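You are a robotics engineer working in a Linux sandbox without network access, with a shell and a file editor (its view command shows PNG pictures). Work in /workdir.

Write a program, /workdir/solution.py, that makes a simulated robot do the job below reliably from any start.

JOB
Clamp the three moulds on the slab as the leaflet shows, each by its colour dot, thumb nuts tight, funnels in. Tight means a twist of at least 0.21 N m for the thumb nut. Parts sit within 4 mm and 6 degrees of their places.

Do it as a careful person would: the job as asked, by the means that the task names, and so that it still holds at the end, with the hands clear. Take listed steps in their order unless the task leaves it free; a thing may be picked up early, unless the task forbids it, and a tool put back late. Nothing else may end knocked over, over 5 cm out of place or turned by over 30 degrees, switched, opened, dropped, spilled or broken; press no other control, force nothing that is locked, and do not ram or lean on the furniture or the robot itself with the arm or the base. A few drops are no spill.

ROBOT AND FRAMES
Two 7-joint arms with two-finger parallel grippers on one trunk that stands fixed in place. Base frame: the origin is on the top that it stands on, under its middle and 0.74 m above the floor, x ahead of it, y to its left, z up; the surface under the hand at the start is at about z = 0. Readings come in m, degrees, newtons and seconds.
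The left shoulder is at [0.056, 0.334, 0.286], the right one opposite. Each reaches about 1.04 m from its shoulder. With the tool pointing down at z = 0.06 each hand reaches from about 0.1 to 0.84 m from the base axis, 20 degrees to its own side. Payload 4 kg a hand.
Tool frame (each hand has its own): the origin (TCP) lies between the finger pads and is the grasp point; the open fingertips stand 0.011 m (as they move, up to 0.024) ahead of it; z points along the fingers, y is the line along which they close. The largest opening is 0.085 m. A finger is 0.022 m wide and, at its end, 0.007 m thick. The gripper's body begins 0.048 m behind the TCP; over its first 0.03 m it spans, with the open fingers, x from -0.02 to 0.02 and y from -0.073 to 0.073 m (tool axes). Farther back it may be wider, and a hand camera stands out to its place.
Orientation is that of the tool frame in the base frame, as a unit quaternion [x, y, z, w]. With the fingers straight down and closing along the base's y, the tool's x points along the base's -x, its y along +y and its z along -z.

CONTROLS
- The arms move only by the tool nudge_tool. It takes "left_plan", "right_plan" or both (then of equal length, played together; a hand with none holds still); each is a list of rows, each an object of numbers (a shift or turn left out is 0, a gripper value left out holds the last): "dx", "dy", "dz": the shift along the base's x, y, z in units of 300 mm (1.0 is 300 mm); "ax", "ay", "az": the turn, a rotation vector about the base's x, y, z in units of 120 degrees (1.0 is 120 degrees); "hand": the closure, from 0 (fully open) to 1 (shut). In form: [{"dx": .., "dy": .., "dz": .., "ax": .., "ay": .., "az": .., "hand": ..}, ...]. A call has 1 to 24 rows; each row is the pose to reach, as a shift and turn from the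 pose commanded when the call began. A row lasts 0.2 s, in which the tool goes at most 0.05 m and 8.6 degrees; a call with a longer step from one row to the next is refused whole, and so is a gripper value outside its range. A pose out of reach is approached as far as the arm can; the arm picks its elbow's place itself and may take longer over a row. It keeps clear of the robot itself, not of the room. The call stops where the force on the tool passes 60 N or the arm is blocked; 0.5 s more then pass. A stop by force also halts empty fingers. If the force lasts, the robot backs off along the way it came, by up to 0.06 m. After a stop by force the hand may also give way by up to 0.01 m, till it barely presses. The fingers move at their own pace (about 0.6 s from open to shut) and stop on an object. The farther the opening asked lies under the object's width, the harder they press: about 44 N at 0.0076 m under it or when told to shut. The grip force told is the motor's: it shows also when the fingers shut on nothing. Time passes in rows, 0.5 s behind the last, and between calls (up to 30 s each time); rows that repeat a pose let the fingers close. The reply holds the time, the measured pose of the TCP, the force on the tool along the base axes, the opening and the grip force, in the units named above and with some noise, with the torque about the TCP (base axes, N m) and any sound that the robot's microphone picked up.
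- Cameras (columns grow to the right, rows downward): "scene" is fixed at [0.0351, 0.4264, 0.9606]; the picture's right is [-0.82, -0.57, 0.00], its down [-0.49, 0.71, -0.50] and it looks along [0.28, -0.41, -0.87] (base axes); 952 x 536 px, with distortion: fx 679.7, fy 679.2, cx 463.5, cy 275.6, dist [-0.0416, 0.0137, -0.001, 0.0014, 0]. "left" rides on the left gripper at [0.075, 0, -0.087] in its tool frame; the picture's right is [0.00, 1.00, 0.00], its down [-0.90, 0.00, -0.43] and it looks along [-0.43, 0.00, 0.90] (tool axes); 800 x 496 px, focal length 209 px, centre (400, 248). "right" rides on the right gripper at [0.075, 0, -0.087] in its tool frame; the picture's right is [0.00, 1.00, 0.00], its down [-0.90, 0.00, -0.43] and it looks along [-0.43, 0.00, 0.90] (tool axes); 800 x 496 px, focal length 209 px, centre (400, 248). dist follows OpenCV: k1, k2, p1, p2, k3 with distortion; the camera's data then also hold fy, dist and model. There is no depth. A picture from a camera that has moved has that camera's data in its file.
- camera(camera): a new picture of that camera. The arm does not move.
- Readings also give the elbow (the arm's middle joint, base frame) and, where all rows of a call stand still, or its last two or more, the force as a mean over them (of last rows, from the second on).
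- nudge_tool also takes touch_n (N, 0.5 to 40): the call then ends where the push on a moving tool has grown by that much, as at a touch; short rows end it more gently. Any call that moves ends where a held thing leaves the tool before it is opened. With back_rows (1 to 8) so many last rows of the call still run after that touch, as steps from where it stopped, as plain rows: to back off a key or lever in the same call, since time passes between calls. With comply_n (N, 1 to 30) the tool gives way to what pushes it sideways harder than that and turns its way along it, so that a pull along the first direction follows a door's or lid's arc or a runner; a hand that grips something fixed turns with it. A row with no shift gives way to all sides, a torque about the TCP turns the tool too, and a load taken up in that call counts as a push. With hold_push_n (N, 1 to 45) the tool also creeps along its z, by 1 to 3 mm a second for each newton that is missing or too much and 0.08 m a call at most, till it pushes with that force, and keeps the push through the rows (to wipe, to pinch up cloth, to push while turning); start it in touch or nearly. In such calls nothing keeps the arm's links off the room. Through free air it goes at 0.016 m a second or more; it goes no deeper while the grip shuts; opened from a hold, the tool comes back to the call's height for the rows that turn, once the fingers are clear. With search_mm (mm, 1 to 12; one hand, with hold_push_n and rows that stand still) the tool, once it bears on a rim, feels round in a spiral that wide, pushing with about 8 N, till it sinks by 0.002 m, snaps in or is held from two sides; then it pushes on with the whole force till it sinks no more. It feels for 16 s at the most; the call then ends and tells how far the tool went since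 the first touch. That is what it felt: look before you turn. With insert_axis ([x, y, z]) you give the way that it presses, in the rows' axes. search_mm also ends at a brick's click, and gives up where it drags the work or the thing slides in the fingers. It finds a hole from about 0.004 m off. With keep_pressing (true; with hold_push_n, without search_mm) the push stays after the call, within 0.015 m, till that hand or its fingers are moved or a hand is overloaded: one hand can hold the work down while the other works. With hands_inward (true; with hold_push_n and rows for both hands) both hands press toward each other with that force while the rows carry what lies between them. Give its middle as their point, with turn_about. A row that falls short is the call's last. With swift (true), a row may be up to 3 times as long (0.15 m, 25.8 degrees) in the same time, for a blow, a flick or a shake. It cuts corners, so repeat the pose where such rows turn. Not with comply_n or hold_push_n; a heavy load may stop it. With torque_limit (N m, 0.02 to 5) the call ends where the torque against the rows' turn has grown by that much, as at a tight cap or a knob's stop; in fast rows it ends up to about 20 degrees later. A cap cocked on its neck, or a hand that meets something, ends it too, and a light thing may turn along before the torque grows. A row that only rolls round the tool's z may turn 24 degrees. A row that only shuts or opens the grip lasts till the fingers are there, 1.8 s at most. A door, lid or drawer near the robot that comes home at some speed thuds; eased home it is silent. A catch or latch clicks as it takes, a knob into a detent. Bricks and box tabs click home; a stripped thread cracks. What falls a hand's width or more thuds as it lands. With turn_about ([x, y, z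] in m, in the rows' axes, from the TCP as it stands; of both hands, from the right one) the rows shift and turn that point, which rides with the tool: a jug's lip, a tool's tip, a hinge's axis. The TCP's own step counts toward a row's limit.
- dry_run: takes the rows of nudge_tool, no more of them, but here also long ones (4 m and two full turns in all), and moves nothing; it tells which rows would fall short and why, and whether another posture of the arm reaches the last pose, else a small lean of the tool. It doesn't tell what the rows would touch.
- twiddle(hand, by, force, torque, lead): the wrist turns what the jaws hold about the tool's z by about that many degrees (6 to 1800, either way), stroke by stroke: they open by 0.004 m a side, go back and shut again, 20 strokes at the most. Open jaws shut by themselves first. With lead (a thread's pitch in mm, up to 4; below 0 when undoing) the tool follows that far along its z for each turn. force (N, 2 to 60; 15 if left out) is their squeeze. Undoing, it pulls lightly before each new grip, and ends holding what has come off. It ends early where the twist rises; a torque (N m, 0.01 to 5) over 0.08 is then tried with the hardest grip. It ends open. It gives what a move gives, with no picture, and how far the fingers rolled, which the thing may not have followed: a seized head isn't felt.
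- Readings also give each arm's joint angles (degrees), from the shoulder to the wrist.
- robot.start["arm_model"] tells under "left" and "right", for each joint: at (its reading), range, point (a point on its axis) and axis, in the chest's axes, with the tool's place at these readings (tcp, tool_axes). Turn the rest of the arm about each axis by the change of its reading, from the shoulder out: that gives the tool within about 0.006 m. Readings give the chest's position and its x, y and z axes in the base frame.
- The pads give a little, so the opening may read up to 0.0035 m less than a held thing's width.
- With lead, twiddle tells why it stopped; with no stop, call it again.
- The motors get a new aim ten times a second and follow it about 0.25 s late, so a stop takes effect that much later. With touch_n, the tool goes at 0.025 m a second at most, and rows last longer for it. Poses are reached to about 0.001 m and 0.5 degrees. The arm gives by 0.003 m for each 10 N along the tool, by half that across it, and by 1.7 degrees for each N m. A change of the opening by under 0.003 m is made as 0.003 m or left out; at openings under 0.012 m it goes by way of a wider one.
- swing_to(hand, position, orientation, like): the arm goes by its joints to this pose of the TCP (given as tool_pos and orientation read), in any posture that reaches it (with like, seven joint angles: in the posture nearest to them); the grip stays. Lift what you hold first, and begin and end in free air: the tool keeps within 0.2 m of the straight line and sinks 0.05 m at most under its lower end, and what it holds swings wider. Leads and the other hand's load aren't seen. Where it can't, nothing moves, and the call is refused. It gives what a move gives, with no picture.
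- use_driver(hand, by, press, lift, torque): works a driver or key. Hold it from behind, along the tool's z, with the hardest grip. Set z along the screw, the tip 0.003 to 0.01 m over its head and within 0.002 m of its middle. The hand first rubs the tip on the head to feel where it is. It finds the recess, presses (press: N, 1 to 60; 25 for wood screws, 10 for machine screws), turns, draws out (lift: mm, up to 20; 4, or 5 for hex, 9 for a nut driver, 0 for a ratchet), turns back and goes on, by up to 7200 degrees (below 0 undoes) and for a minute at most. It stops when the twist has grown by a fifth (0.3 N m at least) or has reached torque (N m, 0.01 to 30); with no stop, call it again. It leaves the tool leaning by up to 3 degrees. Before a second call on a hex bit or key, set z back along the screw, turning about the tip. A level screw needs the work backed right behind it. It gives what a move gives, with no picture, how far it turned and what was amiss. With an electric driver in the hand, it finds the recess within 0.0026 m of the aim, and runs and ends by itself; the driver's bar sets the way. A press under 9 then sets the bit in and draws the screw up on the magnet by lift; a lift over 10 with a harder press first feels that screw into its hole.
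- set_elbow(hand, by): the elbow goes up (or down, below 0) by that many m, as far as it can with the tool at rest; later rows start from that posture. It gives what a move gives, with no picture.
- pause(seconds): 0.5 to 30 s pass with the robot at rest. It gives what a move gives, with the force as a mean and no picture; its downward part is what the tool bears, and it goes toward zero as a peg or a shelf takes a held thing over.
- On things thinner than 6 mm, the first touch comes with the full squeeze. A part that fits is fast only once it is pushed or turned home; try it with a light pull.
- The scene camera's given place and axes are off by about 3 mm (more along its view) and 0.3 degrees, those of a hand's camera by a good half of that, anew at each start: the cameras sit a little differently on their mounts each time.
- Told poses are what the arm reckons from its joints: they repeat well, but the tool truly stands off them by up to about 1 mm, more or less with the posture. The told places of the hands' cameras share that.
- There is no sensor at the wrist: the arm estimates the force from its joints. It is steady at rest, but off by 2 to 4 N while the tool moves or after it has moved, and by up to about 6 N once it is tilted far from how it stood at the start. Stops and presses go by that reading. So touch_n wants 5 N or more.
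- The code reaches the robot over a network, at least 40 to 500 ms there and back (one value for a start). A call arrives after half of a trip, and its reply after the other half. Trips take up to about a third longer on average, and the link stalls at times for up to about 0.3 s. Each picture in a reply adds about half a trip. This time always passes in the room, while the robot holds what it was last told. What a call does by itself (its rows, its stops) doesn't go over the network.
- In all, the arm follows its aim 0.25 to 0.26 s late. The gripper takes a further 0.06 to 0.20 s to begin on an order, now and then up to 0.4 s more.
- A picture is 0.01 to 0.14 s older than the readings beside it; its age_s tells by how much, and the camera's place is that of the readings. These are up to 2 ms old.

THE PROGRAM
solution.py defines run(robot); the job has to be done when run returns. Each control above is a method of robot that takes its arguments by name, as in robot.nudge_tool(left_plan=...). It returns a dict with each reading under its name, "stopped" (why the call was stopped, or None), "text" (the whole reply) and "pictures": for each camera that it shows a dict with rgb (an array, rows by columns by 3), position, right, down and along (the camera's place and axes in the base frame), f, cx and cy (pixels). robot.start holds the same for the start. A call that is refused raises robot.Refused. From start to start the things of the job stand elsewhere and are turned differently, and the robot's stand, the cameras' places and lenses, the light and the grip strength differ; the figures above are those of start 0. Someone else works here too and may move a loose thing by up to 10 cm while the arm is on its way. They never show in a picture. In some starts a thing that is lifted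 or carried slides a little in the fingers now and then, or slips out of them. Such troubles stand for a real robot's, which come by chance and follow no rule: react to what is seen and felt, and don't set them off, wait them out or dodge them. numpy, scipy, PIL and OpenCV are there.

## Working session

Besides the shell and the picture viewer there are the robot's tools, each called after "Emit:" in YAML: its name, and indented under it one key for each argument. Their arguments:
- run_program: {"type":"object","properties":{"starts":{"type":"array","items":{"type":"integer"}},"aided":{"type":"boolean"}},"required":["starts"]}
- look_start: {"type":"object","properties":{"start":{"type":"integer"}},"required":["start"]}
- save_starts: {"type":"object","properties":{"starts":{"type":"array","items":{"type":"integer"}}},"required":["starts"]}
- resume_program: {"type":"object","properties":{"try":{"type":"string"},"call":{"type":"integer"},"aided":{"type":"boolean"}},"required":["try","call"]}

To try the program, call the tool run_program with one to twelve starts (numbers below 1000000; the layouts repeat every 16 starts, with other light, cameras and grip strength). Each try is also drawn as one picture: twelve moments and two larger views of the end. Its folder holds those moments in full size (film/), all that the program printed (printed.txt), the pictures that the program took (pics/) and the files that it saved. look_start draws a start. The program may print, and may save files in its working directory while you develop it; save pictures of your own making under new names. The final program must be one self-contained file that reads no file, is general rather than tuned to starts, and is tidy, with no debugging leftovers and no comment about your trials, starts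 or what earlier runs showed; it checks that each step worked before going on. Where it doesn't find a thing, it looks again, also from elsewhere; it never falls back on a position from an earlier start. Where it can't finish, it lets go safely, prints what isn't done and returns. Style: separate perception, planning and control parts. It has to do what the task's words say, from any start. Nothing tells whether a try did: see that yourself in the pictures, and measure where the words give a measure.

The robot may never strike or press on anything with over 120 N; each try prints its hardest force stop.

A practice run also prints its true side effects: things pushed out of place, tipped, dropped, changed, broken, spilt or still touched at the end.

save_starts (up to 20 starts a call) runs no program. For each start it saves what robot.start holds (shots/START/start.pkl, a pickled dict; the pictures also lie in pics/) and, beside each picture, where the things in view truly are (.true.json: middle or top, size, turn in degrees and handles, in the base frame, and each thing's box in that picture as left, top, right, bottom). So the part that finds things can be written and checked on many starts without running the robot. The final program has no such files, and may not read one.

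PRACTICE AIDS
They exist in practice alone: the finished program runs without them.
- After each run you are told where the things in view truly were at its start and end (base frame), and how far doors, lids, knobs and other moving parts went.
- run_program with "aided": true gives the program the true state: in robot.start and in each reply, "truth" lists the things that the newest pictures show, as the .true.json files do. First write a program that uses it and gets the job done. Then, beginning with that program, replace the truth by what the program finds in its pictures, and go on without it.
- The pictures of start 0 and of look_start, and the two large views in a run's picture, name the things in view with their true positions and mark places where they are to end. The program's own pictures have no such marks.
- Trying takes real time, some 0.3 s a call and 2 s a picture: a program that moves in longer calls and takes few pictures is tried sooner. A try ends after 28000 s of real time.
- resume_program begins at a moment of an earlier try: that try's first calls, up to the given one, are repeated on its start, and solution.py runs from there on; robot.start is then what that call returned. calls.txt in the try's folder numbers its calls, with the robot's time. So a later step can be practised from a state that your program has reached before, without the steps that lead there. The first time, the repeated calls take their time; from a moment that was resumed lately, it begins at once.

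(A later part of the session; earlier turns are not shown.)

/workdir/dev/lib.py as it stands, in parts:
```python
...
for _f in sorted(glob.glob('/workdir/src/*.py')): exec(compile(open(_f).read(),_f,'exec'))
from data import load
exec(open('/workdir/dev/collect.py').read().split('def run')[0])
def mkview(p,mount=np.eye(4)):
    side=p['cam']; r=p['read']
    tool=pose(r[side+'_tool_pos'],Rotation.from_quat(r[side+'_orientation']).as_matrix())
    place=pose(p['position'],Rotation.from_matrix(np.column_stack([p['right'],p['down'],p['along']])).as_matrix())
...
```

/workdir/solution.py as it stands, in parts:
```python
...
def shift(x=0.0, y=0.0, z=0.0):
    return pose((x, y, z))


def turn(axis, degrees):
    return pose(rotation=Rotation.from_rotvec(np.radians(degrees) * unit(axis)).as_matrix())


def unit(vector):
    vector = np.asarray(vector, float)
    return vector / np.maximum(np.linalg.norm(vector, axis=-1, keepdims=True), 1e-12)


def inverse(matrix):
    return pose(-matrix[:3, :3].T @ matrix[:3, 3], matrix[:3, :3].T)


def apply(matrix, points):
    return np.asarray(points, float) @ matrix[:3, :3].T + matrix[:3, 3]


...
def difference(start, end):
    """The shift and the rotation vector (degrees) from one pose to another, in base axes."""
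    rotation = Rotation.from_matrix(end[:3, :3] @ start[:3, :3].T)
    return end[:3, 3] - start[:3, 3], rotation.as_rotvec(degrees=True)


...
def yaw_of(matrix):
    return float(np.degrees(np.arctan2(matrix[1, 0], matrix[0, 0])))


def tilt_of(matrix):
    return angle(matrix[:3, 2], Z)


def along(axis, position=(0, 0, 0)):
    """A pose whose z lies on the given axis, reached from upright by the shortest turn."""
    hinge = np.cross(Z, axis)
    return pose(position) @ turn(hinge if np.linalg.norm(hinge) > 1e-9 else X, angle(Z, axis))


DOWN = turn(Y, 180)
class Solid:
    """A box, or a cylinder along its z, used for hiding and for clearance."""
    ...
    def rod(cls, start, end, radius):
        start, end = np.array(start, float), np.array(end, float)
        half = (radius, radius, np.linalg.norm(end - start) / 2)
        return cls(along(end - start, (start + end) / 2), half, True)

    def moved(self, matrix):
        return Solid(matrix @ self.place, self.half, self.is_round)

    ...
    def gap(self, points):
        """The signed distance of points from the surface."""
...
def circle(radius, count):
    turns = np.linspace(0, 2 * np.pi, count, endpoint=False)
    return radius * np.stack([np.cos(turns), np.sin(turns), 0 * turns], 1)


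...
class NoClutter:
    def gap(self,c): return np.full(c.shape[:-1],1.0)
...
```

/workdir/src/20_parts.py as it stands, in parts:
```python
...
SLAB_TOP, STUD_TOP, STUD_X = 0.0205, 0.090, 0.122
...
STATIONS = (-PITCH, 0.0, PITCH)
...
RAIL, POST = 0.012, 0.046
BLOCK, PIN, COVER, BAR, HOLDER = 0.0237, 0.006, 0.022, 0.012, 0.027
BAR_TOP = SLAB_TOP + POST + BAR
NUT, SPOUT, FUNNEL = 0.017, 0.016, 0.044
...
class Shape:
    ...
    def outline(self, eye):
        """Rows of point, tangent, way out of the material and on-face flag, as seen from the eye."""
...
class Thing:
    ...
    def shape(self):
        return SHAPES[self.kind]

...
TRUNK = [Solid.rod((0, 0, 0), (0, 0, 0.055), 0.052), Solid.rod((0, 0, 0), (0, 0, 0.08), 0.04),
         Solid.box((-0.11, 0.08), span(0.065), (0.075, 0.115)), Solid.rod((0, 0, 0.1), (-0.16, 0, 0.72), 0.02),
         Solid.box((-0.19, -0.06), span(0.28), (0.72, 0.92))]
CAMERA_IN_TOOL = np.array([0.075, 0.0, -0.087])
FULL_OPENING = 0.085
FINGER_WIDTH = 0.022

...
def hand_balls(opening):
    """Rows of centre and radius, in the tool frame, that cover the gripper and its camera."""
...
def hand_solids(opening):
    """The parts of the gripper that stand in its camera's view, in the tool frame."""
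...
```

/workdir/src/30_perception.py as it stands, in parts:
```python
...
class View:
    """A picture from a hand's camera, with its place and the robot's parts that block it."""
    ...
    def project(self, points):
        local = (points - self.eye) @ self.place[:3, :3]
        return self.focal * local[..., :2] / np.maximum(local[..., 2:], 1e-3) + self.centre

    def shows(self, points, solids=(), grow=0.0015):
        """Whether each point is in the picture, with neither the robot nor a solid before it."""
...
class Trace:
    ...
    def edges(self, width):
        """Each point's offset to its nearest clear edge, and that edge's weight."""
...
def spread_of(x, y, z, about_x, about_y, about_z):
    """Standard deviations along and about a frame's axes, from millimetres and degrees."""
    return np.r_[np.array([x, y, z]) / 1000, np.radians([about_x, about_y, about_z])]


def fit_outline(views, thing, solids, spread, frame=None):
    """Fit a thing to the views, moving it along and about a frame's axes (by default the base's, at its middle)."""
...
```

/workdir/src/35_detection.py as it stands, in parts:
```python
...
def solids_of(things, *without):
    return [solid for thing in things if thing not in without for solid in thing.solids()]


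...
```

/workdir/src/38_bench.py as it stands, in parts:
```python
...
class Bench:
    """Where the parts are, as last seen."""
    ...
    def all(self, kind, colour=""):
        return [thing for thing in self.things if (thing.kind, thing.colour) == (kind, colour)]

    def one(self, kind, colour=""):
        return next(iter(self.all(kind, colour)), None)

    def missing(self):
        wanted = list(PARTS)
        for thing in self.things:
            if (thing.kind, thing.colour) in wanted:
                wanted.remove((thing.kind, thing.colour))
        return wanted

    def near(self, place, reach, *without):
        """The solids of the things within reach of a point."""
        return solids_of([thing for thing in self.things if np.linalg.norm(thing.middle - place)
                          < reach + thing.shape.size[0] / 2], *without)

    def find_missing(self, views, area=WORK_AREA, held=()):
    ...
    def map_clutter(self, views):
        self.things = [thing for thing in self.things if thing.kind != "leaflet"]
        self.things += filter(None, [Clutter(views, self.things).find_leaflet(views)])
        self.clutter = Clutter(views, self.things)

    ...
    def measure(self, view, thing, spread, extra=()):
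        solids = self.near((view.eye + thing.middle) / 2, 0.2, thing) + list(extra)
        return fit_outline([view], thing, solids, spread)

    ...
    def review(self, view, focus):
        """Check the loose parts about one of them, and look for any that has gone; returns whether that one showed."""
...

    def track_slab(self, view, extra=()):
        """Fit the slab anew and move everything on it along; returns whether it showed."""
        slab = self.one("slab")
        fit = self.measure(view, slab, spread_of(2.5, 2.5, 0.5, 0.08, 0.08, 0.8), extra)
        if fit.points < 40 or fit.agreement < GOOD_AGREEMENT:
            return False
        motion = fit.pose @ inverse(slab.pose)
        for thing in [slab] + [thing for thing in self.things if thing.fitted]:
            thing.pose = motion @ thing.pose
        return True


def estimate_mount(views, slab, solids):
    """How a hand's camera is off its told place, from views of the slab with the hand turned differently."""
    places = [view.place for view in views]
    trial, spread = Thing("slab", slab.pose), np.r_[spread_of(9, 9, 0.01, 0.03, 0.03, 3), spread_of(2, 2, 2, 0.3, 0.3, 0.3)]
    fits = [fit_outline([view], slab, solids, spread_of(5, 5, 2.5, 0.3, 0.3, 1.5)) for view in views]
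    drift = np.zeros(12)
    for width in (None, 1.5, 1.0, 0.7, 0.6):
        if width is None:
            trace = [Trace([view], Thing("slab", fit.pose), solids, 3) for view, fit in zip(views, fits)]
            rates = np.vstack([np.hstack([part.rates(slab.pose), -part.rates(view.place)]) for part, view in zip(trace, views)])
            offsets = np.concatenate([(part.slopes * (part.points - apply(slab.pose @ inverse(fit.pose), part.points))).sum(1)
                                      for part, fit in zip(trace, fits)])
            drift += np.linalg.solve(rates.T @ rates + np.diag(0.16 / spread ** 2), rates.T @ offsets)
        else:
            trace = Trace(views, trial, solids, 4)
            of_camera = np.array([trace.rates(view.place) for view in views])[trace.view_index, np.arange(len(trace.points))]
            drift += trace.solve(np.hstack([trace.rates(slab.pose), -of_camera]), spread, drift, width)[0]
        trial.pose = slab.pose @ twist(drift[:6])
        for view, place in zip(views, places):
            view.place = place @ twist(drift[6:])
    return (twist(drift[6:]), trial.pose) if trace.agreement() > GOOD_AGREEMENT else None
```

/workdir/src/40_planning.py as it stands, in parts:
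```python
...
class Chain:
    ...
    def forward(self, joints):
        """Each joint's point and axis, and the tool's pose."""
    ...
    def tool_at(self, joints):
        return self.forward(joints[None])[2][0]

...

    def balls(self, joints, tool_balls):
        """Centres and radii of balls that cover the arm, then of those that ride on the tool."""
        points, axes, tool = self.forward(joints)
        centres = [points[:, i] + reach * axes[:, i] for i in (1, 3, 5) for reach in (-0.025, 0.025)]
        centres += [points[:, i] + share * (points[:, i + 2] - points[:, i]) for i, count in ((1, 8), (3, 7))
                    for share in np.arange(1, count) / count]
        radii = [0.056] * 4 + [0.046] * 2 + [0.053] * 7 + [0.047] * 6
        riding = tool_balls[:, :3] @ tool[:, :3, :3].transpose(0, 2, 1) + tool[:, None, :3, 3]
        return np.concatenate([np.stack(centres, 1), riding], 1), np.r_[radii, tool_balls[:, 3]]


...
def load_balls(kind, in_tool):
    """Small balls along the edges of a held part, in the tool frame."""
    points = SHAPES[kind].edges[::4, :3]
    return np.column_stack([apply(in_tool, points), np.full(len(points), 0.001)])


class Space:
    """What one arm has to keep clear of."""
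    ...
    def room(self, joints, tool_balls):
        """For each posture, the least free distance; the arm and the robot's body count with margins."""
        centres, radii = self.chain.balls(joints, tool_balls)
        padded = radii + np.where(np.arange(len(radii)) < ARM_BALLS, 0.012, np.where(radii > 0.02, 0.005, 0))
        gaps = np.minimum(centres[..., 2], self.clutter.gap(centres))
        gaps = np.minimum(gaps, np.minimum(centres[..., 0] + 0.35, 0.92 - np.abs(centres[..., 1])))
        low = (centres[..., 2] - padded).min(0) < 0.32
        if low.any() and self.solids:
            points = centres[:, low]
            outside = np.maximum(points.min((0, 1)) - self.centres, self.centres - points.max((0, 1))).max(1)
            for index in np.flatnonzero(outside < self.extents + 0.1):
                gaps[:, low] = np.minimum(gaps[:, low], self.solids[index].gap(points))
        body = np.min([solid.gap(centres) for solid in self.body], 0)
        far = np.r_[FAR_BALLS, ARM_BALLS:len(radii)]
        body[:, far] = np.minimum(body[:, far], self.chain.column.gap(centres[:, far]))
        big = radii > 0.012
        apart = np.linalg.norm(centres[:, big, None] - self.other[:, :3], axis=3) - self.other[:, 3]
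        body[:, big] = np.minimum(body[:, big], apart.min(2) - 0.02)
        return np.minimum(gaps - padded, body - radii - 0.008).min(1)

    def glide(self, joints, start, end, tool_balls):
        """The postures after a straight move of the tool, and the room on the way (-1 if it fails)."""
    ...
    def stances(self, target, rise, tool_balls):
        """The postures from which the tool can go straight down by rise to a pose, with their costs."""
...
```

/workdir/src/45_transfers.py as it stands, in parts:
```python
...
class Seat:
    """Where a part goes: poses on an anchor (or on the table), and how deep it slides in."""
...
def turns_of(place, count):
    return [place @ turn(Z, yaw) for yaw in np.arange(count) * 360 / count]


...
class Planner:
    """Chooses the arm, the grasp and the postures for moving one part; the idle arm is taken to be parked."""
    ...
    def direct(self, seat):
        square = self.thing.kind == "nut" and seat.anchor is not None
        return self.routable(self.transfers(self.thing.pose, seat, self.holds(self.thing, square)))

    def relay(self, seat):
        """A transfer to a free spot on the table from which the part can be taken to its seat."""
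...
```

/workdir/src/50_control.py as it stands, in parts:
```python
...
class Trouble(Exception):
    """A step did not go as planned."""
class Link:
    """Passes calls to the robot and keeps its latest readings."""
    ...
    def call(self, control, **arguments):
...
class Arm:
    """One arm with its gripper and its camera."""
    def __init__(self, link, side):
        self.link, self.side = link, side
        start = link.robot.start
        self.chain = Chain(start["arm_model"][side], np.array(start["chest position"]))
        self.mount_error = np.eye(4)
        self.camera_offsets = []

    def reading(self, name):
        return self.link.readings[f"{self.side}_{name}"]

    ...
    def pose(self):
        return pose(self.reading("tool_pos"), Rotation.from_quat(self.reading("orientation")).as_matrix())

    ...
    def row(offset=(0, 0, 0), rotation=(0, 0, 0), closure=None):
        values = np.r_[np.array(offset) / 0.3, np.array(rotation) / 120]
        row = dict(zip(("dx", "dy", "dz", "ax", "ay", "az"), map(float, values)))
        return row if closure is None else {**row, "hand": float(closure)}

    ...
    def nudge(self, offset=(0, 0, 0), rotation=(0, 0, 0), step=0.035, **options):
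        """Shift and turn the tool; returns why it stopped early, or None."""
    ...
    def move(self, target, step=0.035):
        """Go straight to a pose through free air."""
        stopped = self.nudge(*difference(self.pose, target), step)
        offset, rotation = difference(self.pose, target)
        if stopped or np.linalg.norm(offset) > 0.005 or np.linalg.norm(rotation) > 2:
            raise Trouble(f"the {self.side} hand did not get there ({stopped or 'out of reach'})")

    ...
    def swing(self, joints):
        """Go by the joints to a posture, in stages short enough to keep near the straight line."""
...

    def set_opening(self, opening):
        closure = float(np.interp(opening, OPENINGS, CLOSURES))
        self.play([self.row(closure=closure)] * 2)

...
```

```bash
cd /workdir; python3 - <<'E'
s=open('src/20_parts.py').read()
s=s.replace("CAMERA_IN_TOOL = np.array([0.075, 0.0, -0.087])","CAMERA_MOUNT = shift(0.075, 0, -0.087) @ turn(Y, -25.5) @ turn(Z, 90)")
s=s.replace("FULL_OPENING = 0.085\n","FULL_OPENING = 0.0853\n")
open('src/20_parts.py','w').write(s)
s=open('src/40_planning.py').read()
s=s.replace('''    def balls(self, joints, tool_balls):''','''    def blockers(self, joints):
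        """Generous solids about the column, the upper arm, the forearm and the hand."""
        points, _, tool = (value[0] for value in self.forward(joints[None]))
        return [Solid.rod(self.shoulder * [1, 1, 0], self.shoulder + 0.06 * Z, 0.056), Solid.rod(points[1], points[3], 0.065),
                Solid.rod(points[3], points[5], 0.06), Solid.rod(points[5], apply(tool, 0.03 * Z), 0.1)]

    def balls(self, joints, tool_balls):''')
open('src/40_planning.py','w').write(s)
s=open('src/50_control.py').read()
s=s.replace('''        self.mount_error = np.eye(4)
        self.camera_offsets = []
''','''        self.other = self.mount_error = None
        self.bias = np.zeros(3)  # of the tool's reading against the camera's told place
''')
s=s.replace('''return pose(self.reading("tool_pos"), Rot''','''return pose(self.reading("tool_pos") + self.bias, Rot''')
a=s.index('    def set_opening')
s=s[:a]+'''    def align(self, target, tolerance=0.0003):
        """Take out the small error that a move leaves."""
        for _ in range(3):
            offset, rotation = difference(self.pose, target)
            if np.linalg.norm(offset) < tolerance and np.linalg.norm(rotation) < 0.25:
                return
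            self.nudge(offset, rotation)

    def lower(self, height, step, force=8):
        """Go straight down to a height, or until the hand meets something; returns by how much it fell short."""
        stopped = self.nudge((0, 0, height - self.pose[2, 3]), step=step, touch_n=force)
        return max(self.pose[2, 3] - height, 1e-6) if stopped else 0.0

    def set_opening(self, opening):
        self.play([self.row(closure=np.clip(1 - opening / FULL_OPENING, 0, 1))] * 2)

    def look(self):
        """A view from the hand's camera."""
        picture = self.link.call("camera", camera=self.side)["pictures"][self.side]
        axes = np.column_stack([picture[name] for name in ("right", "down", "along")])
        place = pose(picture["position"], Rotation.from_matrix(axes).as_matrix())
        tool = place @ inverse(CAMERA_MOUNT)
        self.bias = tool[:3, 3] - self.reading("tool_pos")
        blockers = [solid.moved(tool) for solid in hand_solids(self.opening)] + self.chain.blockers(self.joints)[:-1]
        blockers += self.other.chain.blockers(self.other.joints) + [Solid(s.place, s.half + 0.004, s.is_round) for s in TRUNK]
        return View(picture, place if self.mount_error is None else place @ self.mount_error, tool, blockers)


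'''
open('src/50_control.py','w').write(s)
E
cat > src/60_skills.py <<'E'
# ============================================================================
# Control: looking round, taking parts and seating them
# ============================================================================

SURVEY_HEIGHT = 0.33
SURVEY_SPOTS = ((0.28, 0.12), (0.56, 0.13), (0.53, 0.48), (0.27, 0.6))  # for the left hand; it parks at the last


class Fitter:
    """The skills of the job, carried out with whichever arm suits."""

    def __init__(self, robot):
        link = Link(robot)
        self.arms = {side: Arm(link, side) for side in ("left", "right")}
        self.arms["left"].other, self.arms["right"].other = self.arms["right"], self.arms["left"]
        self.bench, self.parks = Bench(), {}
        self.held = self.in_hand = None

    # Getting about

    def space(self, arm):
        things = [thing for thing in self.bench.things if thing is not self.held]
        return Space(arm.chain, things, self.bench.clutter, arm.other.chain, arm.other.joints)

    def travel(self, arm, joints):
        """Bring the arm, with what it holds, to a posture: straight if that ends near it, else by swings."""
        space, target, balls = self.space(arm), arm.chain.tool_at(joints), hand_balls(arm.opening)
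        if self.held:
            balls = np.vstack([balls, load_balls(self.held.kind, self.in_hand)])
        end, room = space.glide(arm.joints[None], arm.pose, target, balls)
        needed = min(0.02, space.room(np.array([arm.joints, joints]), balls).min() - 0.002)
        if room[0] > max(needed, 0) and np.abs(end[0] - joints).max() < 0.15:
            arm.move(target)
            return
        route = space.route(arm.joints, joints, balls)
        if route is None:
            raise Trouble(f"the {arm.side} arm has no free way")
        for stop in route:
            arm.swing(stop)

    def visit(self, arm, *targets):
        """Go to the handiest of some poses of the tool; returns whether one could be reached."""
        space, options = self.space(arm), []
        for target in targets:
            joints, costs = space.stances(target, 0.0, hand_balls(arm.opening))
            options += zip(costs + np.abs(joints - arm.joints).max(1, initial=0) / 3, joints)
        if options:
            self.travel(arm, min(options, key=lambda option: option[0])[1])
        return bool(options)

    def park(self, arm):
        if np.abs(arm.joints - self.parks[arm.side]).max() > 0.2:
            self.travel(arm, self.parks[arm.side])

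    def take_arm(self, side):
        """The arm, with its camera calibrated and the other arm out of its way."""
        arm = self.arms[side]
        self.park(arm.other)
        if arm.mount_error is None:
            self.calibrate(arm)
        return arm

    # Looking round

    def survey(self):
        """Views of the whole table from both hands, which end parked."""
        views = []
        for arm in self.arms.values():
            arm.move(shift(z=max(SURVEY_HEIGHT - arm.pose[2, 3], 0)) @ arm.pose)
        for arm in sorted(self.arms.values(), key=lambda arm: abs(arm.pose[1, 3])):
            sign = 1 if arm.side == "left" else -1
            for x, y in SURVEY_SPOTS:
                if self.visit(arm, shift(x, sign * y, SURVEY_HEIGHT) @ turn(Z, sign * 90) @ DOWN):
                    views.append(arm.look())
            self.parks[arm.side] = arm.joints
        return views

    def take_stock(self):
        views = self.survey()
        self.bench.find_missing(views)
        self.bench.map_clutter(views)
        if self.bench.missing():
            raise Trouble(f"missing {self.bench.missing()}")

    def calibrate(self, arm):
        """Find how the hand's camera sits by looking at the slab with the hand turned three ways."""
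        slab, space, balls = self.bench.one("slab"), self.space(arm), hand_balls(arm.opening)
        plans = []
        for height, reach in itertools.product((0.14, 0.2, 0.27), (0, 0.08, -0.08, 0.16)):
            outward = unit((slab.middle - arm.chain.shoulder) * [1, 1, 0])
            for place in turns_of(pose(slab.pose[:3, 3] + reach * outward + height * Z) @ turn(Z, yaw_of(slab.pose)), 8):
                joints, costs = space.stances(place @ DOWN, 0.0, balls)
                for sense in (1, -1) if len(joints) else ():
                    end, room = space.glide(joints, place @ DOWN, place @ turn(Z, sense * 170) @ DOWN, balls)
                    plans += [(cost + np.abs(start - arm.joints).max() / 3, start, sense)
                              for start, cost, free in zip(joints, costs, room) if free > 0.02]
            if plans:
                break
        else:
            arm.mount_error = np.eye(4)
            return
        _, start, sense = min(plans, key=lambda plan: plan[0])
        self.travel(arm, start)
        views = [arm.look()]
        for _ in range(2):
            arm.move(pose(arm.pose[:3, 3]) @ turn(Z, sense * 85) @ pose(rotation=arm.pose[:3, :3]))
            views.append(arm.look())
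        result = estimate_mount(views, slab, self.bench.near(slab.middle, 0.3, slab))
        arm.mount_error = result[0] if result else np.eye(4)
        LOG("mount", arm.side, result and P6(result[0]), result and P6(result[1]))
        if result:
            self.bench.move_slab(result[1])

    # Taking a part

    def pick(self, arm, thing, transfer):
        stance, grasp = transfer.pick, transfer.grasp
        arm.set_opening(stance.opening)
        self.travel(arm, stance.joints)
        for height in (0.04, 0.04):
            view = arm.look()
            shown = self.bench.review(view, thing)
            DRAW(view, self.bench.things, "pick")
            goal = thing.pose @ grasp.tool
            offset, rotation = difference(stance.tool, goal)
            LOG("pick", thing.name, shown, D(offset, rotation))
            if not shown or np.linalg.norm(offset) > 0.012 or np.linalg.norm(rotation) > 12:
                raise Trouble(f"the {thing.name} is not where it was")
            arm.move(shift(z=height) @ goal)
        arm.align(shift(z=height) @ goal)
        if arm.lower(goal[2, 3] + 0.003, 0.004) or arm.lower(goal[2, 3], 0.0015):
            arm.nudge((0, 0, 0.04))
            raise Trouble(f"the fingers met something at the {thing.name}")
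        arm.align(goal, 0.0005)
        LOG("at grasp", D(*difference(arm.pose, goal)))
        arm.set_opening(0.0)
        LOG("gripped", arm.opening, grasp.width, arm.reading("gripper_force"), arm.reading("contact_force"))
        self.held, self.in_hand = thing, inverse(grasp.tool)
        self.check_hold(arm, grasp)
        arm.move(shift(z=stance.rise) @ goal, 0.02)
        self.check_hold(arm, grasp, arm.look())

    def check_hold(self, arm, grasp, view=None):
        """Make sure that the part is in the fingers and, given a view, measure how it sits there."""
        if abs(arm.opening - grasp.width + 0.001) > 0.004:
            raise Trouble(f"the {self.held.name} is not in the fingers")
        if view:
            self.held.pose = view.tool @ self.in_hand
            solids = self.bench.near(view.tool[:3, 3], 0.1, self.held)
            fit = fit_outline([view], self.held, solids, spread_of(2, 0.7, 2, 0.5, 3, 0.5), view.tool @ shift(z=0.015))
            self.in_hand = inverse(view.tool) @ fit.pose
            self.held.pose = fit.pose
            LOG("in hand", P6(shift(z=-0.015) @ self.in_hand @ grasp.tool @ shift(z=0.015)), "agr %.2f" % fit.agreement, fit.points, (fit.errors * [1e3, 1e3, 1e3, 57, 57, 57]).round(2))

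    # Seating a part

    def aim(self, arm, transfer):
        """The pose of the tool that puts the part in its seat, from a fresh view of both."""
        view, thing, seat = arm.look(), self.held, transfer.seat
        self.check_hold(arm, transfer.grasp, view)
        if seat.anchor:
            self.bench.track(view, seat.anchor)
            LOG("anchor", seat.anchor.name, P6(seat.anchor.pose))
        DRAW(view, self.bench.things, "aim")
        target = seat.pose(transfer.place)
        if thing.kind in ("nut", "funnel") and tilt_of(target) < 30:
            upright = inverse(along(thing.pose[:3, 2])) @ pose(rotation=thing.pose[:3, :3])
            wanted = inverse(along(-transfer.put.tool[:3, 2]))
            target = pose(target[:3, 3], upright[:3, :3])
        return target @ inverse(self.in_hand)

    def line_up(self, arm, transfer, height):
        for _ in range(4):
            goal = self.aim(arm, transfer)
            above = shift(z=height) @ goal
            ends = apply(self.in_hand, np.array([X, -X]) * self.held.shape.size[0] / 2)
            error = np.linalg.norm((apply(above, ends) - apply(arm.pose, ends))[:, :2], axis=1).max()
            LOG("line up %.2f" % (error * 1e3), D(*difference(arm.pose, above)))
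            if error < 0.0003 and abs(arm.pose[2, 3] - above[2, 3]) < 0.002:
                break
            if error > 0.004:
                arm.move(shift(z=max(arm.pose[2, 3] - above[2, 3], 0)) @ above)
            if arm.pose[2, 3] - above[2, 3] > 0.003:
                arm.move(above, 0.015)
                arm.align(above)
            else:
                arm.nudge(*difference(arm.pose, above))
        return goal

    def slide_in(self, arm, goal, depth):
        """Lower the part into its seat, slowly at the mouth and at the bottom; returns how far it stays above it."""
        bottom = goal[2, 3]
        for height, step in ((depth - 0.005, 0.001), (0.002, 0.004), (-0.003, 0.001)):
            if bottom + height < arm.pose[2, 3]:
                short = arm.lower(bottom + height, step)
                LOG("lower", round(height, 4), round(short, 4), D(*difference(goal, arm.pose)), arm.reading("contact_force"))
                if short:
                    break
        return arm.pose[2, 3] - bottom

    def put(self, arm, transfer):
        thing, seat = self.held, transfer.seat
        self.travel(arm, transfer.put.joints)
        for _ in range(3):
            goal = self.line_up(arm, transfer, seat.depth + 0.004)
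            if self.slide_in(arm, goal, seat.depth) < 0.002:
                break
            DRAW(arm.look(), self.bench.things, "stuck")
            arm.nudge((0, 0, goal[2, 3] + seat.depth + 0.006 - arm.pose[2, 3]), step=0.008)
        else:
            raise Trouble(f"the {thing.name} does not go in")
        thing.pose = seat.pose(transfer.place)
        self.let_go(arm, transfer)

    def let_go(self, arm, transfer):
        arm.set_opening(transfer.put.opening)
        self.held = None
        arm.nudge((0, 0, transfer.put.rise), step=0.02)

    def screw_on(self, arm, transfer):
        thing, seat = self.held, transfer.seat
        self.travel(arm, transfer.put.joints)
        goal = self.line_up(arm, transfer, seat.depth + 0.004)
        short = arm.lower(goal[2, 3] + 0.003, 0.001)
        LOG("nut touch", short, D(*difference(goal, arm.pose)), arm.reading("contact_force"))
        DRAW(arm.look(), self.bench.things, "nut")
        for _ in range(4):
            reply = arm.link.call("twiddle", hand=arm.side, by=1800, force=15, torque=0.32, lead=1.25)
            LOG("twiddle", reply["text"][:330], D(*difference(goal, arm.pose)))
            DRAW(arm.look(), self.bench.things, "nut")
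            if reply["stopped"]:
                break
        thing.pose = seat.pose(transfer.place)
        self.let_go(arm, transfer)

    def move_part(self, thing, seat):
        for _ in range(3):
            chains = {side: arm.chain for side, arm in self.arms.items()}
            planner = Planner(self.bench, chains, self.parks, {side: arm.joints for side, arm in self.arms.items()}, thing)
            transfer = planner.direct(seat) or planner.relay(seat)
            if transfer is None:
                raise Trouble(f"no way to move the {thing.name}")
            LOG("=== transfer", thing.name, transfer.side, round(transfer.cost, 1), transfer.seat is seat)
            arm = self.take_arm(transfer.side)
            self.pick(arm, thing, transfer)
            if thing.kind == "nut" and transfer.seat is seat:
                self.screw_on(arm, transfer)
            else:
                self.put(arm, transfer)
            if transfer.seat is seat:
                return


E
cat > src/70_job.py <<'E'
# ============================================================================
# The job
# ============================================================================

def run(robot):
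    fitter = Fitter(robot)
    bench = fitter.bench
    fitter.take_stock()
    slab, bar, holder = bench.one("slab"), bench.one("bar"), bench.one("holder")

    def fit(kind, colour, seat):
        for _ in range(3):
            thing = next(thing for thing in bench.all(kind, colour) if not thing.fitted)
            try:
                fitter.move_part(thing, seat)
                thing.fitted = True
                return
            except Trouble as trouble:
                LOG("TROUBLE", trouble)
                if fitter.held:
                    raise

    try:
        fit("frame", "", Seat(slab, turns_of(shift(z=SLAB_TOP), 2), STUD_TOP - SLAB_TOP))
        frame = bench.one("frame")
        for colour, x in zip(bench.dots, STATIONS):
            x = np.sign(frame.pose[:3, 0] @ slab.pose[:3, 0]) * x
            fit("block", colour, Seat(frame, turns_of(shift(x), 2), RAIL))
        for colour in bench.dots:
            fit("cover", colour, Seat(bench.one("block", colour), turns_of(shift(z=BLOCK), 2), PIN))
        for funnel in bench.all("funnel"):
            if bar.solids()[0].gap(apply(funnel.pose, funnel.shape.edges[:, :3]) * [1, 1, 0] + 0.005 * Z).min() < 0.004:
                free = [x for x in STATIONS if all(np.linalg.norm((other.middle - apply(holder.pose, (x, 0, 0)))[:2]) > 0.04
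                                                   for other in bench.all("funnel") if other is not funnel)]
                fitter.move_part(funnel, Seat(holder, [p for x in free for p in turns_of(shift(x, 0, HOLDER - SPOUT), 12)], SPOUT))
        fit("bar", "", Seat(slab, turns_of(shift(z=SLAB_TOP + POST), 2), STUD_TOP - SLAB_TOP - POST))
        for x in (-STUD_X, STUD_X):
            fit("nut", "", Seat(slab, turns_of(shift(x, 0, BAR_TOP), 12), STUD_TOP - BAR_TOP))
        bar = bench.one("bar")
        for x in STATIONS:
            fit("funnel", "", Seat(bar, turns_of(shift(x, 0, BAR - SPOUT), 12), SPOUT))
    except Trouble as trouble:
        print("not done:", trouble)
E
cat > dev/hooks.py <<'E'

import pickle as _pickle
_log=open('log.txt','w'); _state={'clock':0,'n':0,'calls':0}
def LOG(*a): print('%4.0f #%d'%(_state['clock'],_state['calls']),*a,file=_log,flush=True)
def D(o,r): return 'd[%s] r[%s]'%(' '.join('%.1f'%v for v in np.array(o)*1e3),' '.join('%.1f'%v for v in r))
def P6(T): return D(*difference(np.eye(4),T))
def DRAW(view,things,tag):
    _state['n']+=1; k=2
    im=cv2.resize((255*(view.image/255).clip(0,1)**0.75).astype(np.uint8)[:,:,::-1],None,fx=k,fy=k,interpolation=cv2.INTER_CUBIC)
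    for t in things:
        rows=t.shape.outline(apply(inverse(t.pose),view.eye)); P=apply(t.pose,rows[:,:3])
        ok=view.shows(P,solids_of(things,t))
        for u in view.project(P[ok]): cv2.circle(im,tuple(np.round(((u+.5)*k-.5)*4).astype(int).tolist()),4,(0,0,255),-1,shift=2)
    cv2.imwrite('o%03d_%s.jpg'%(_state['n'],tag),im[:800,250:1350])
    _pickle.dump(dict(image=view.rgb,place=view.place,tool=view.tool,blockers=[(s.place,s.half,s.is_round) for s in view.blockers],things=[(t.kind,t.pose,t.colour,t.fitted) for t in things],call=_state['calls']),open('o%03d.pkl'%_state['n'],'wb'))
    LOG('  pic o%03d'%_state['n'])
_vinit=View.__init__
def _vi(self,picture,*a): _vinit(self,picture,*a); self.rgb=cv2.imencode('.png',picture['rgb'])[1]
View.__init__=_vi
_call=Link.call
def _c(self,control,**a):
    r=_call(self,control,**a); _state['clock']=self.readings['clock']; _state['calls']+=1
    if r.get('stopped'): LOG('  stopped',control,r['stopped'])
    for w in ('leant','heard','sound','out of reach'):
        if w in r['text'] and control!='dry_run': i=r['text'].index(w); LOG('  TEXT',r['text'][max(0,i-60):i+100].replace('\n',' '))
    return r
Link.call=_c
E
cat > build.sh <<'E'
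cd /workdir; cat src/*.py dev/hooks.py $1 > solution.py; python3 -m py_compile solution.py
E
python3 - <<'E'
s=open('/workdir/src/38_bench.py').read()
a=s.index('    def track_slab'); b=s.index('def estimate_mount')
s=s[:a]+'''    def move_slab(self, place):
        slab = self.one("slab")
        motion = place @ inverse(slab.pose)
        for thing in [slab] + [thing for thing in self.things if thing.fitted]:
            thing.pose = motion @ thing.pose

    def track(self, view, anchor):
        """Fit the thing that takes a part anew, after the slab if it sits on that; returns whether it showed."""
        slab, shown = self.one("slab"), False
        if anchor is slab or anchor.fitted:
            fit = self.measure(view, slab, spread_of(2.5, 2.5, 0.5, 0.08, 0.08, 0.8))
            LOG("slab fit %.2f" % fit.agreement, fit.points, D(*difference(slab.pose, fit.pose)), (fit.errors * [1e3, 1e3, 1e3, 57, 57, 57]).round(2))
            shown = fit.points >= 40 and fit.agreement > GOOD_AGREEMENT
            if shown:
                self.move_slab(fit.pose)
        if anchor is not slab:
            play = 0.4 if anchor.fitted else 3
            fit = self.measure(view, anchor, spread_of(play, play, 0.3, 0.05, 0.05, play / anchor.shape.size[0] / 12))
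            LOG("anchor fit %.2f" % fit.agreement, fit.points, D(*difference(anchor.pose, fit.pose)), (fit.errors * [1e3, 1e3, 1e3, 57, 57, 57]).round(2))
            if fit.points >= 30 and fit.agreement > GOOD_AGREEMENT:
                anchor.pose, shown = fit.pose, True
        return shown


'''+s[b:]
open('/workdir/src/38_bench.py','w').write(s)
s=open('/workdir/src/40_planning.py').read()
s=s.replace("gaps = np.minimum(centres[..., 2], self.clutter.gap(centres))","gaps = np.minimum(centres[..., 2], self.clutter.gap(centres) if self.clutter else 1)")
open('/workdir/src/40_planning.py','w').write(s)
s=open('/workdir/dev/lib.py').read()
s=s.replace("from data import load","from data import load\nLOG=DRAW=lambda *a:None\ndef D(o,r): return 'd[%s] r[%s]'%(' '.join('%.1f'%v for v in np.array(o)*1e3),' '.join('%.1f'%v for v in r))\ndef P6(T): return D(*difference(np.eye(4),T))\n_run=run")
open('/workdir/dev/lib.py','w').write(s)
E
bash build.sh; python3 -c "
exec(open('dev/lib.py').read()); print(CAMERA_MOUNT.round(3))"
```

```text
[[ 0.    -0.903 -0.431  0.075]
 [ 1.     0.     0.     0.   ]
 [ 0.    -0.431  0.903 -0.087]
 [ 0.     0.     0.     1.   ]]
```

Emit:
run_program:
  starts: [172,174,166]
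  aided: true

```text
start 172: the program ran to its end; ended at 116 s after 78 calls; force stops 0; side effects: mould frame is still touched; picture: runs/009_start172/film.png
truly, at the start (base frame, m): clamping slab middle [0.218, 0.005, 0.045], turned -43.0 degrees; pocket frame middle [0.463, 0.017, 0.023], turned 95.0 degrees; clamp bar middle [0.252, -0.223, 0.006], turned 167.0 degrees; pink mould block middle [0.522, 0.393, 0.015], turned 146.0 degrees; pink mould cover middle [0.511, 0.303, 0.011], turned -81.0 degrees; small funnel middle [0.26, -0.376, 0.022], turned -98.0 degrees; blue mould block middle [0.238, 0.336, 0.015], turned -12.0 degrees; blue mould cover middle [0.122, 0.212, 0.011], turned 79.0 degrees; small funnel middle [0.371, -0.365, 0.033], turned -91.0 degrees; yellow mould block middle [0.44, 0.243, 0.015], turned 89.0 degrees; yellow mould cover middle [0.326, 0.326, 0.011], turned -80.0 degrees; small funnel middle [0.44, -0.318, 0.022], turned 112.0 degrees; thumb nut middle [0.398, -0.461, 0.009], turned 37.0 degrees; thumb nut middle [0.489, -0.467, 0.009], turned 71.0 degrees; leaflet middle [0.639, -0.13, 0.133], turned -91.0 degrees; wood stain tin middle [0.68, 0.45, 0.059], turned -78.0 degrees
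truly, at the end (base frame, m): clamping slab middle [0.218, 0.005, 0.045], turned -43.0 degrees; pocket frame middle [0.219, 0.004, 0.119], turned 137.0 degrees; clamp bar middle [0.252, -0.223, 0.006], turned 167.0 degrees; pink mould block middle [0.522, 0.393, 0.015], turned 146.0 degrees; pink mould cover middle [0.511, 0.303, 0.011], turned -81.0 degrees; small funnel middle [0.26, -0.376, 0.022], turned -98.0 degrees; blue mould block middle [0.238, 0.336, 0.015], turned -12.0 degrees; blue mould cover middle [0.122, 0.212, 0.011], turned 79.0 degrees; small funnel middle [0.371, -0.365, 0.033], turned -91.0 degrees; yellow mould block middle [0.44, 0.243, 0.015], turned 89.0 degrees; yellow mould cover middle [0.326, 0.326, 0.011], turned -80.0 degrees; funnel holder middle [0.371, -0.365, 0.014], turned -91.0 degrees; leaflet middle [0.639, -0.13, 0.133], turned -91.0 degrees
not done: the frame does not go in

start 174: the program ran to its end; ended at 133 s after 87 calls; force stops 0; side effects: mould frame is still touched; picture: runs/009_start174/film.png
truly, at the start (base frame, m): clamping slab middle [0.193, 0.071, 0.045], turned -75.0 degrees; pocket frame middle [0.371, 0.034, 0.023], turned -83.0 degrees; clamp bar middle [0.409, -0.16, 0.006], turned -5.0 degrees; pink mould block middle [0.644, 0.272, 0.015], turned -68.0 degrees; pink mould cover middle [0.358, 0.48, 0.011], turned 153.0 degrees; small funnel middle [0.341, -0.16, 0.034], turned -180.0 degrees; blue mould block middle [0.456, 0.369, 0.015], turned 89.0 degrees; blue mould cover middle [0.334, 0.382, 0.011], turned -27.0 degrees; small funnel middle [0.409, -0.238, 0.022], turned -97.0 degrees; yellow mould block middle [0.33, 0.287, 0.015], turned -138.0 degrees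; yellow mould cover middle [0.615, 0.428, 0.011], turned 84.0 degrees; small funnel middle [0.52, -0.23, 0.022], turned 126.0 degrees; thumb nut middle [0.231, -0.334, 0.009], turned 169.0 degrees; thumb nut middle [0.505, -0.294, 0.009], turned 119.0 degrees; leaflet middle [0.683, 0.006, 0.133], turned -90.0 degrees; wood stain tin middle [0.68, 0.55, 0.059], turned -78.0 degrees
truly, at the end (base frame, m): clamping slab middle [0.193, 0.071, 0.045], turned -75.0 degrees; pocket frame middle [0.193, 0.069, 0.118], turned -76.0 degrees; clamp bar middle [0.409, -0.16, 0.006], turned -5.0 degrees; pink mould block middle [0.644, 0.272, 0.015], turned -68.0 degrees; pink mould cover middle [0.358, 0.48, 0.011], turned 153.0 degrees; small funnel middle [0.341, -0.16, 0.034], turned -180.0 degrees; blue mould block middle [0.456, 0.369, 0.015], turned 89.0 degrees; blue mould cover middle [0.334, 0.382, 0.011], turned -27.0 degrees; small funnel middle [0.409, -0.238, 0.022], turned -97.0 degrees; yellow mould block middle [0.33, 0.287, 0.015], turned -138.0 degrees; yellow mould cover middle [0.615, 0.428, 0.011], turned 84.0 degrees; small funnel middle [0.52, -0.23, 0.022], turned 126.0 degrees; thumb nut middle [0.505, -0.294, 0.009], turned 119.0 degrees
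not done: the frame does not go in

start 166: the program ran to its end; ended at 79 s after 38 calls; force stops 0; side effects: none; picture: runs/009_start166/film.png
truly, at the start (base frame, m): clamping slab middle [0.272, 0.144, 0.045], turned 122.0 degrees; pocket frame middle [0.335, 0.36, 0.023], turned 2.0 degrees; clamp bar middle [0.378, -0.066, 0.006], turned 6.0 degrees; pink mould block middle [0.487, 0.158, 0.015], turned -141.0 degrees; pink mould cover middle [0.142, 0.628, 0.011], turned -29.0 degrees; small funnel middle [0.29, -0.243, 0.022], turned 59.0 degrees; blue mould block middle [0.587, 0.388, 0.015], turned -87.0 degrees; blue mould cover middle [0.45, 0.471, 0.011], turned 133.0 degrees; small funnel middle [0.361, -0.229, 0.022], turned 3.0 degrees; yellow mould block middle [0.475, 0.258, 0.015], turned -167.0 degrees; yellow mould cover middle [0.295, 0.455, 0.011], turned 148.0 degrees; small funnel middle [0.52, -0.224, 0.022], turned -80.0 degrees; thumb nut middle [0.446, -0.362, 0.009], turned -106.0 degrees; thumb nut middle [0.602, -0.257, 0.009], turned -152.0 degrees; funnel holder middle [0.37, -0.17, 0.014], turned -90.0 degrees; leaflet middle [0.648, 0.077, 0.133], turned -87.0 degrees
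truly, at the end (base frame, m): clamping slab middle [0.272, 0.144, 0.045], turned 122.0 degrees; pocket frame middle [0.331, 0.372, 0.023], turned -2.0 degrees; clamp bar middle [0.378, -0.066, 0.006], turned 6.0 degrees; pink mould block middle [0.487, 0.158, 0.015], turned -141.0 degrees; pink mould cover middle [0.142, 0.628, 0.011], turned -29.0 degrees; small funnel middle [0.29, -0.243, 0.022], turned 59.0 degrees; blue mould block middle [0.587, 0.388, 0.015], turned -87.0 degrees; blue mould cover middle [0.45, 0.471, 0.011], turned 133.0 degrees; small funnel middle [0.361, -0.229, 0.022], turned 3.0 degrees; yellow mould block middle [0.475, 0.258, 0.015], turned -167.0 degrees; yellow mould cover middle [0.295, 0.455, 0.011], turned 148.0 degrees; small funnel middle [0.52, -0.224, 0.022], turned -80.0 degrees; thumb nut middle [0.446, -0.362, 0.009], turned -106.0 degrees; thumb nut middle [0.602, -0.257, 0.009], turned -152.0 degrees; leaflet middle [0.648, 0.077, 0.133], turned -87.0 degrees
not done: the left hand did not get there (stopped in row 5 (left hand): the held thing left the tool; the commanded pose is now the measured one)
```

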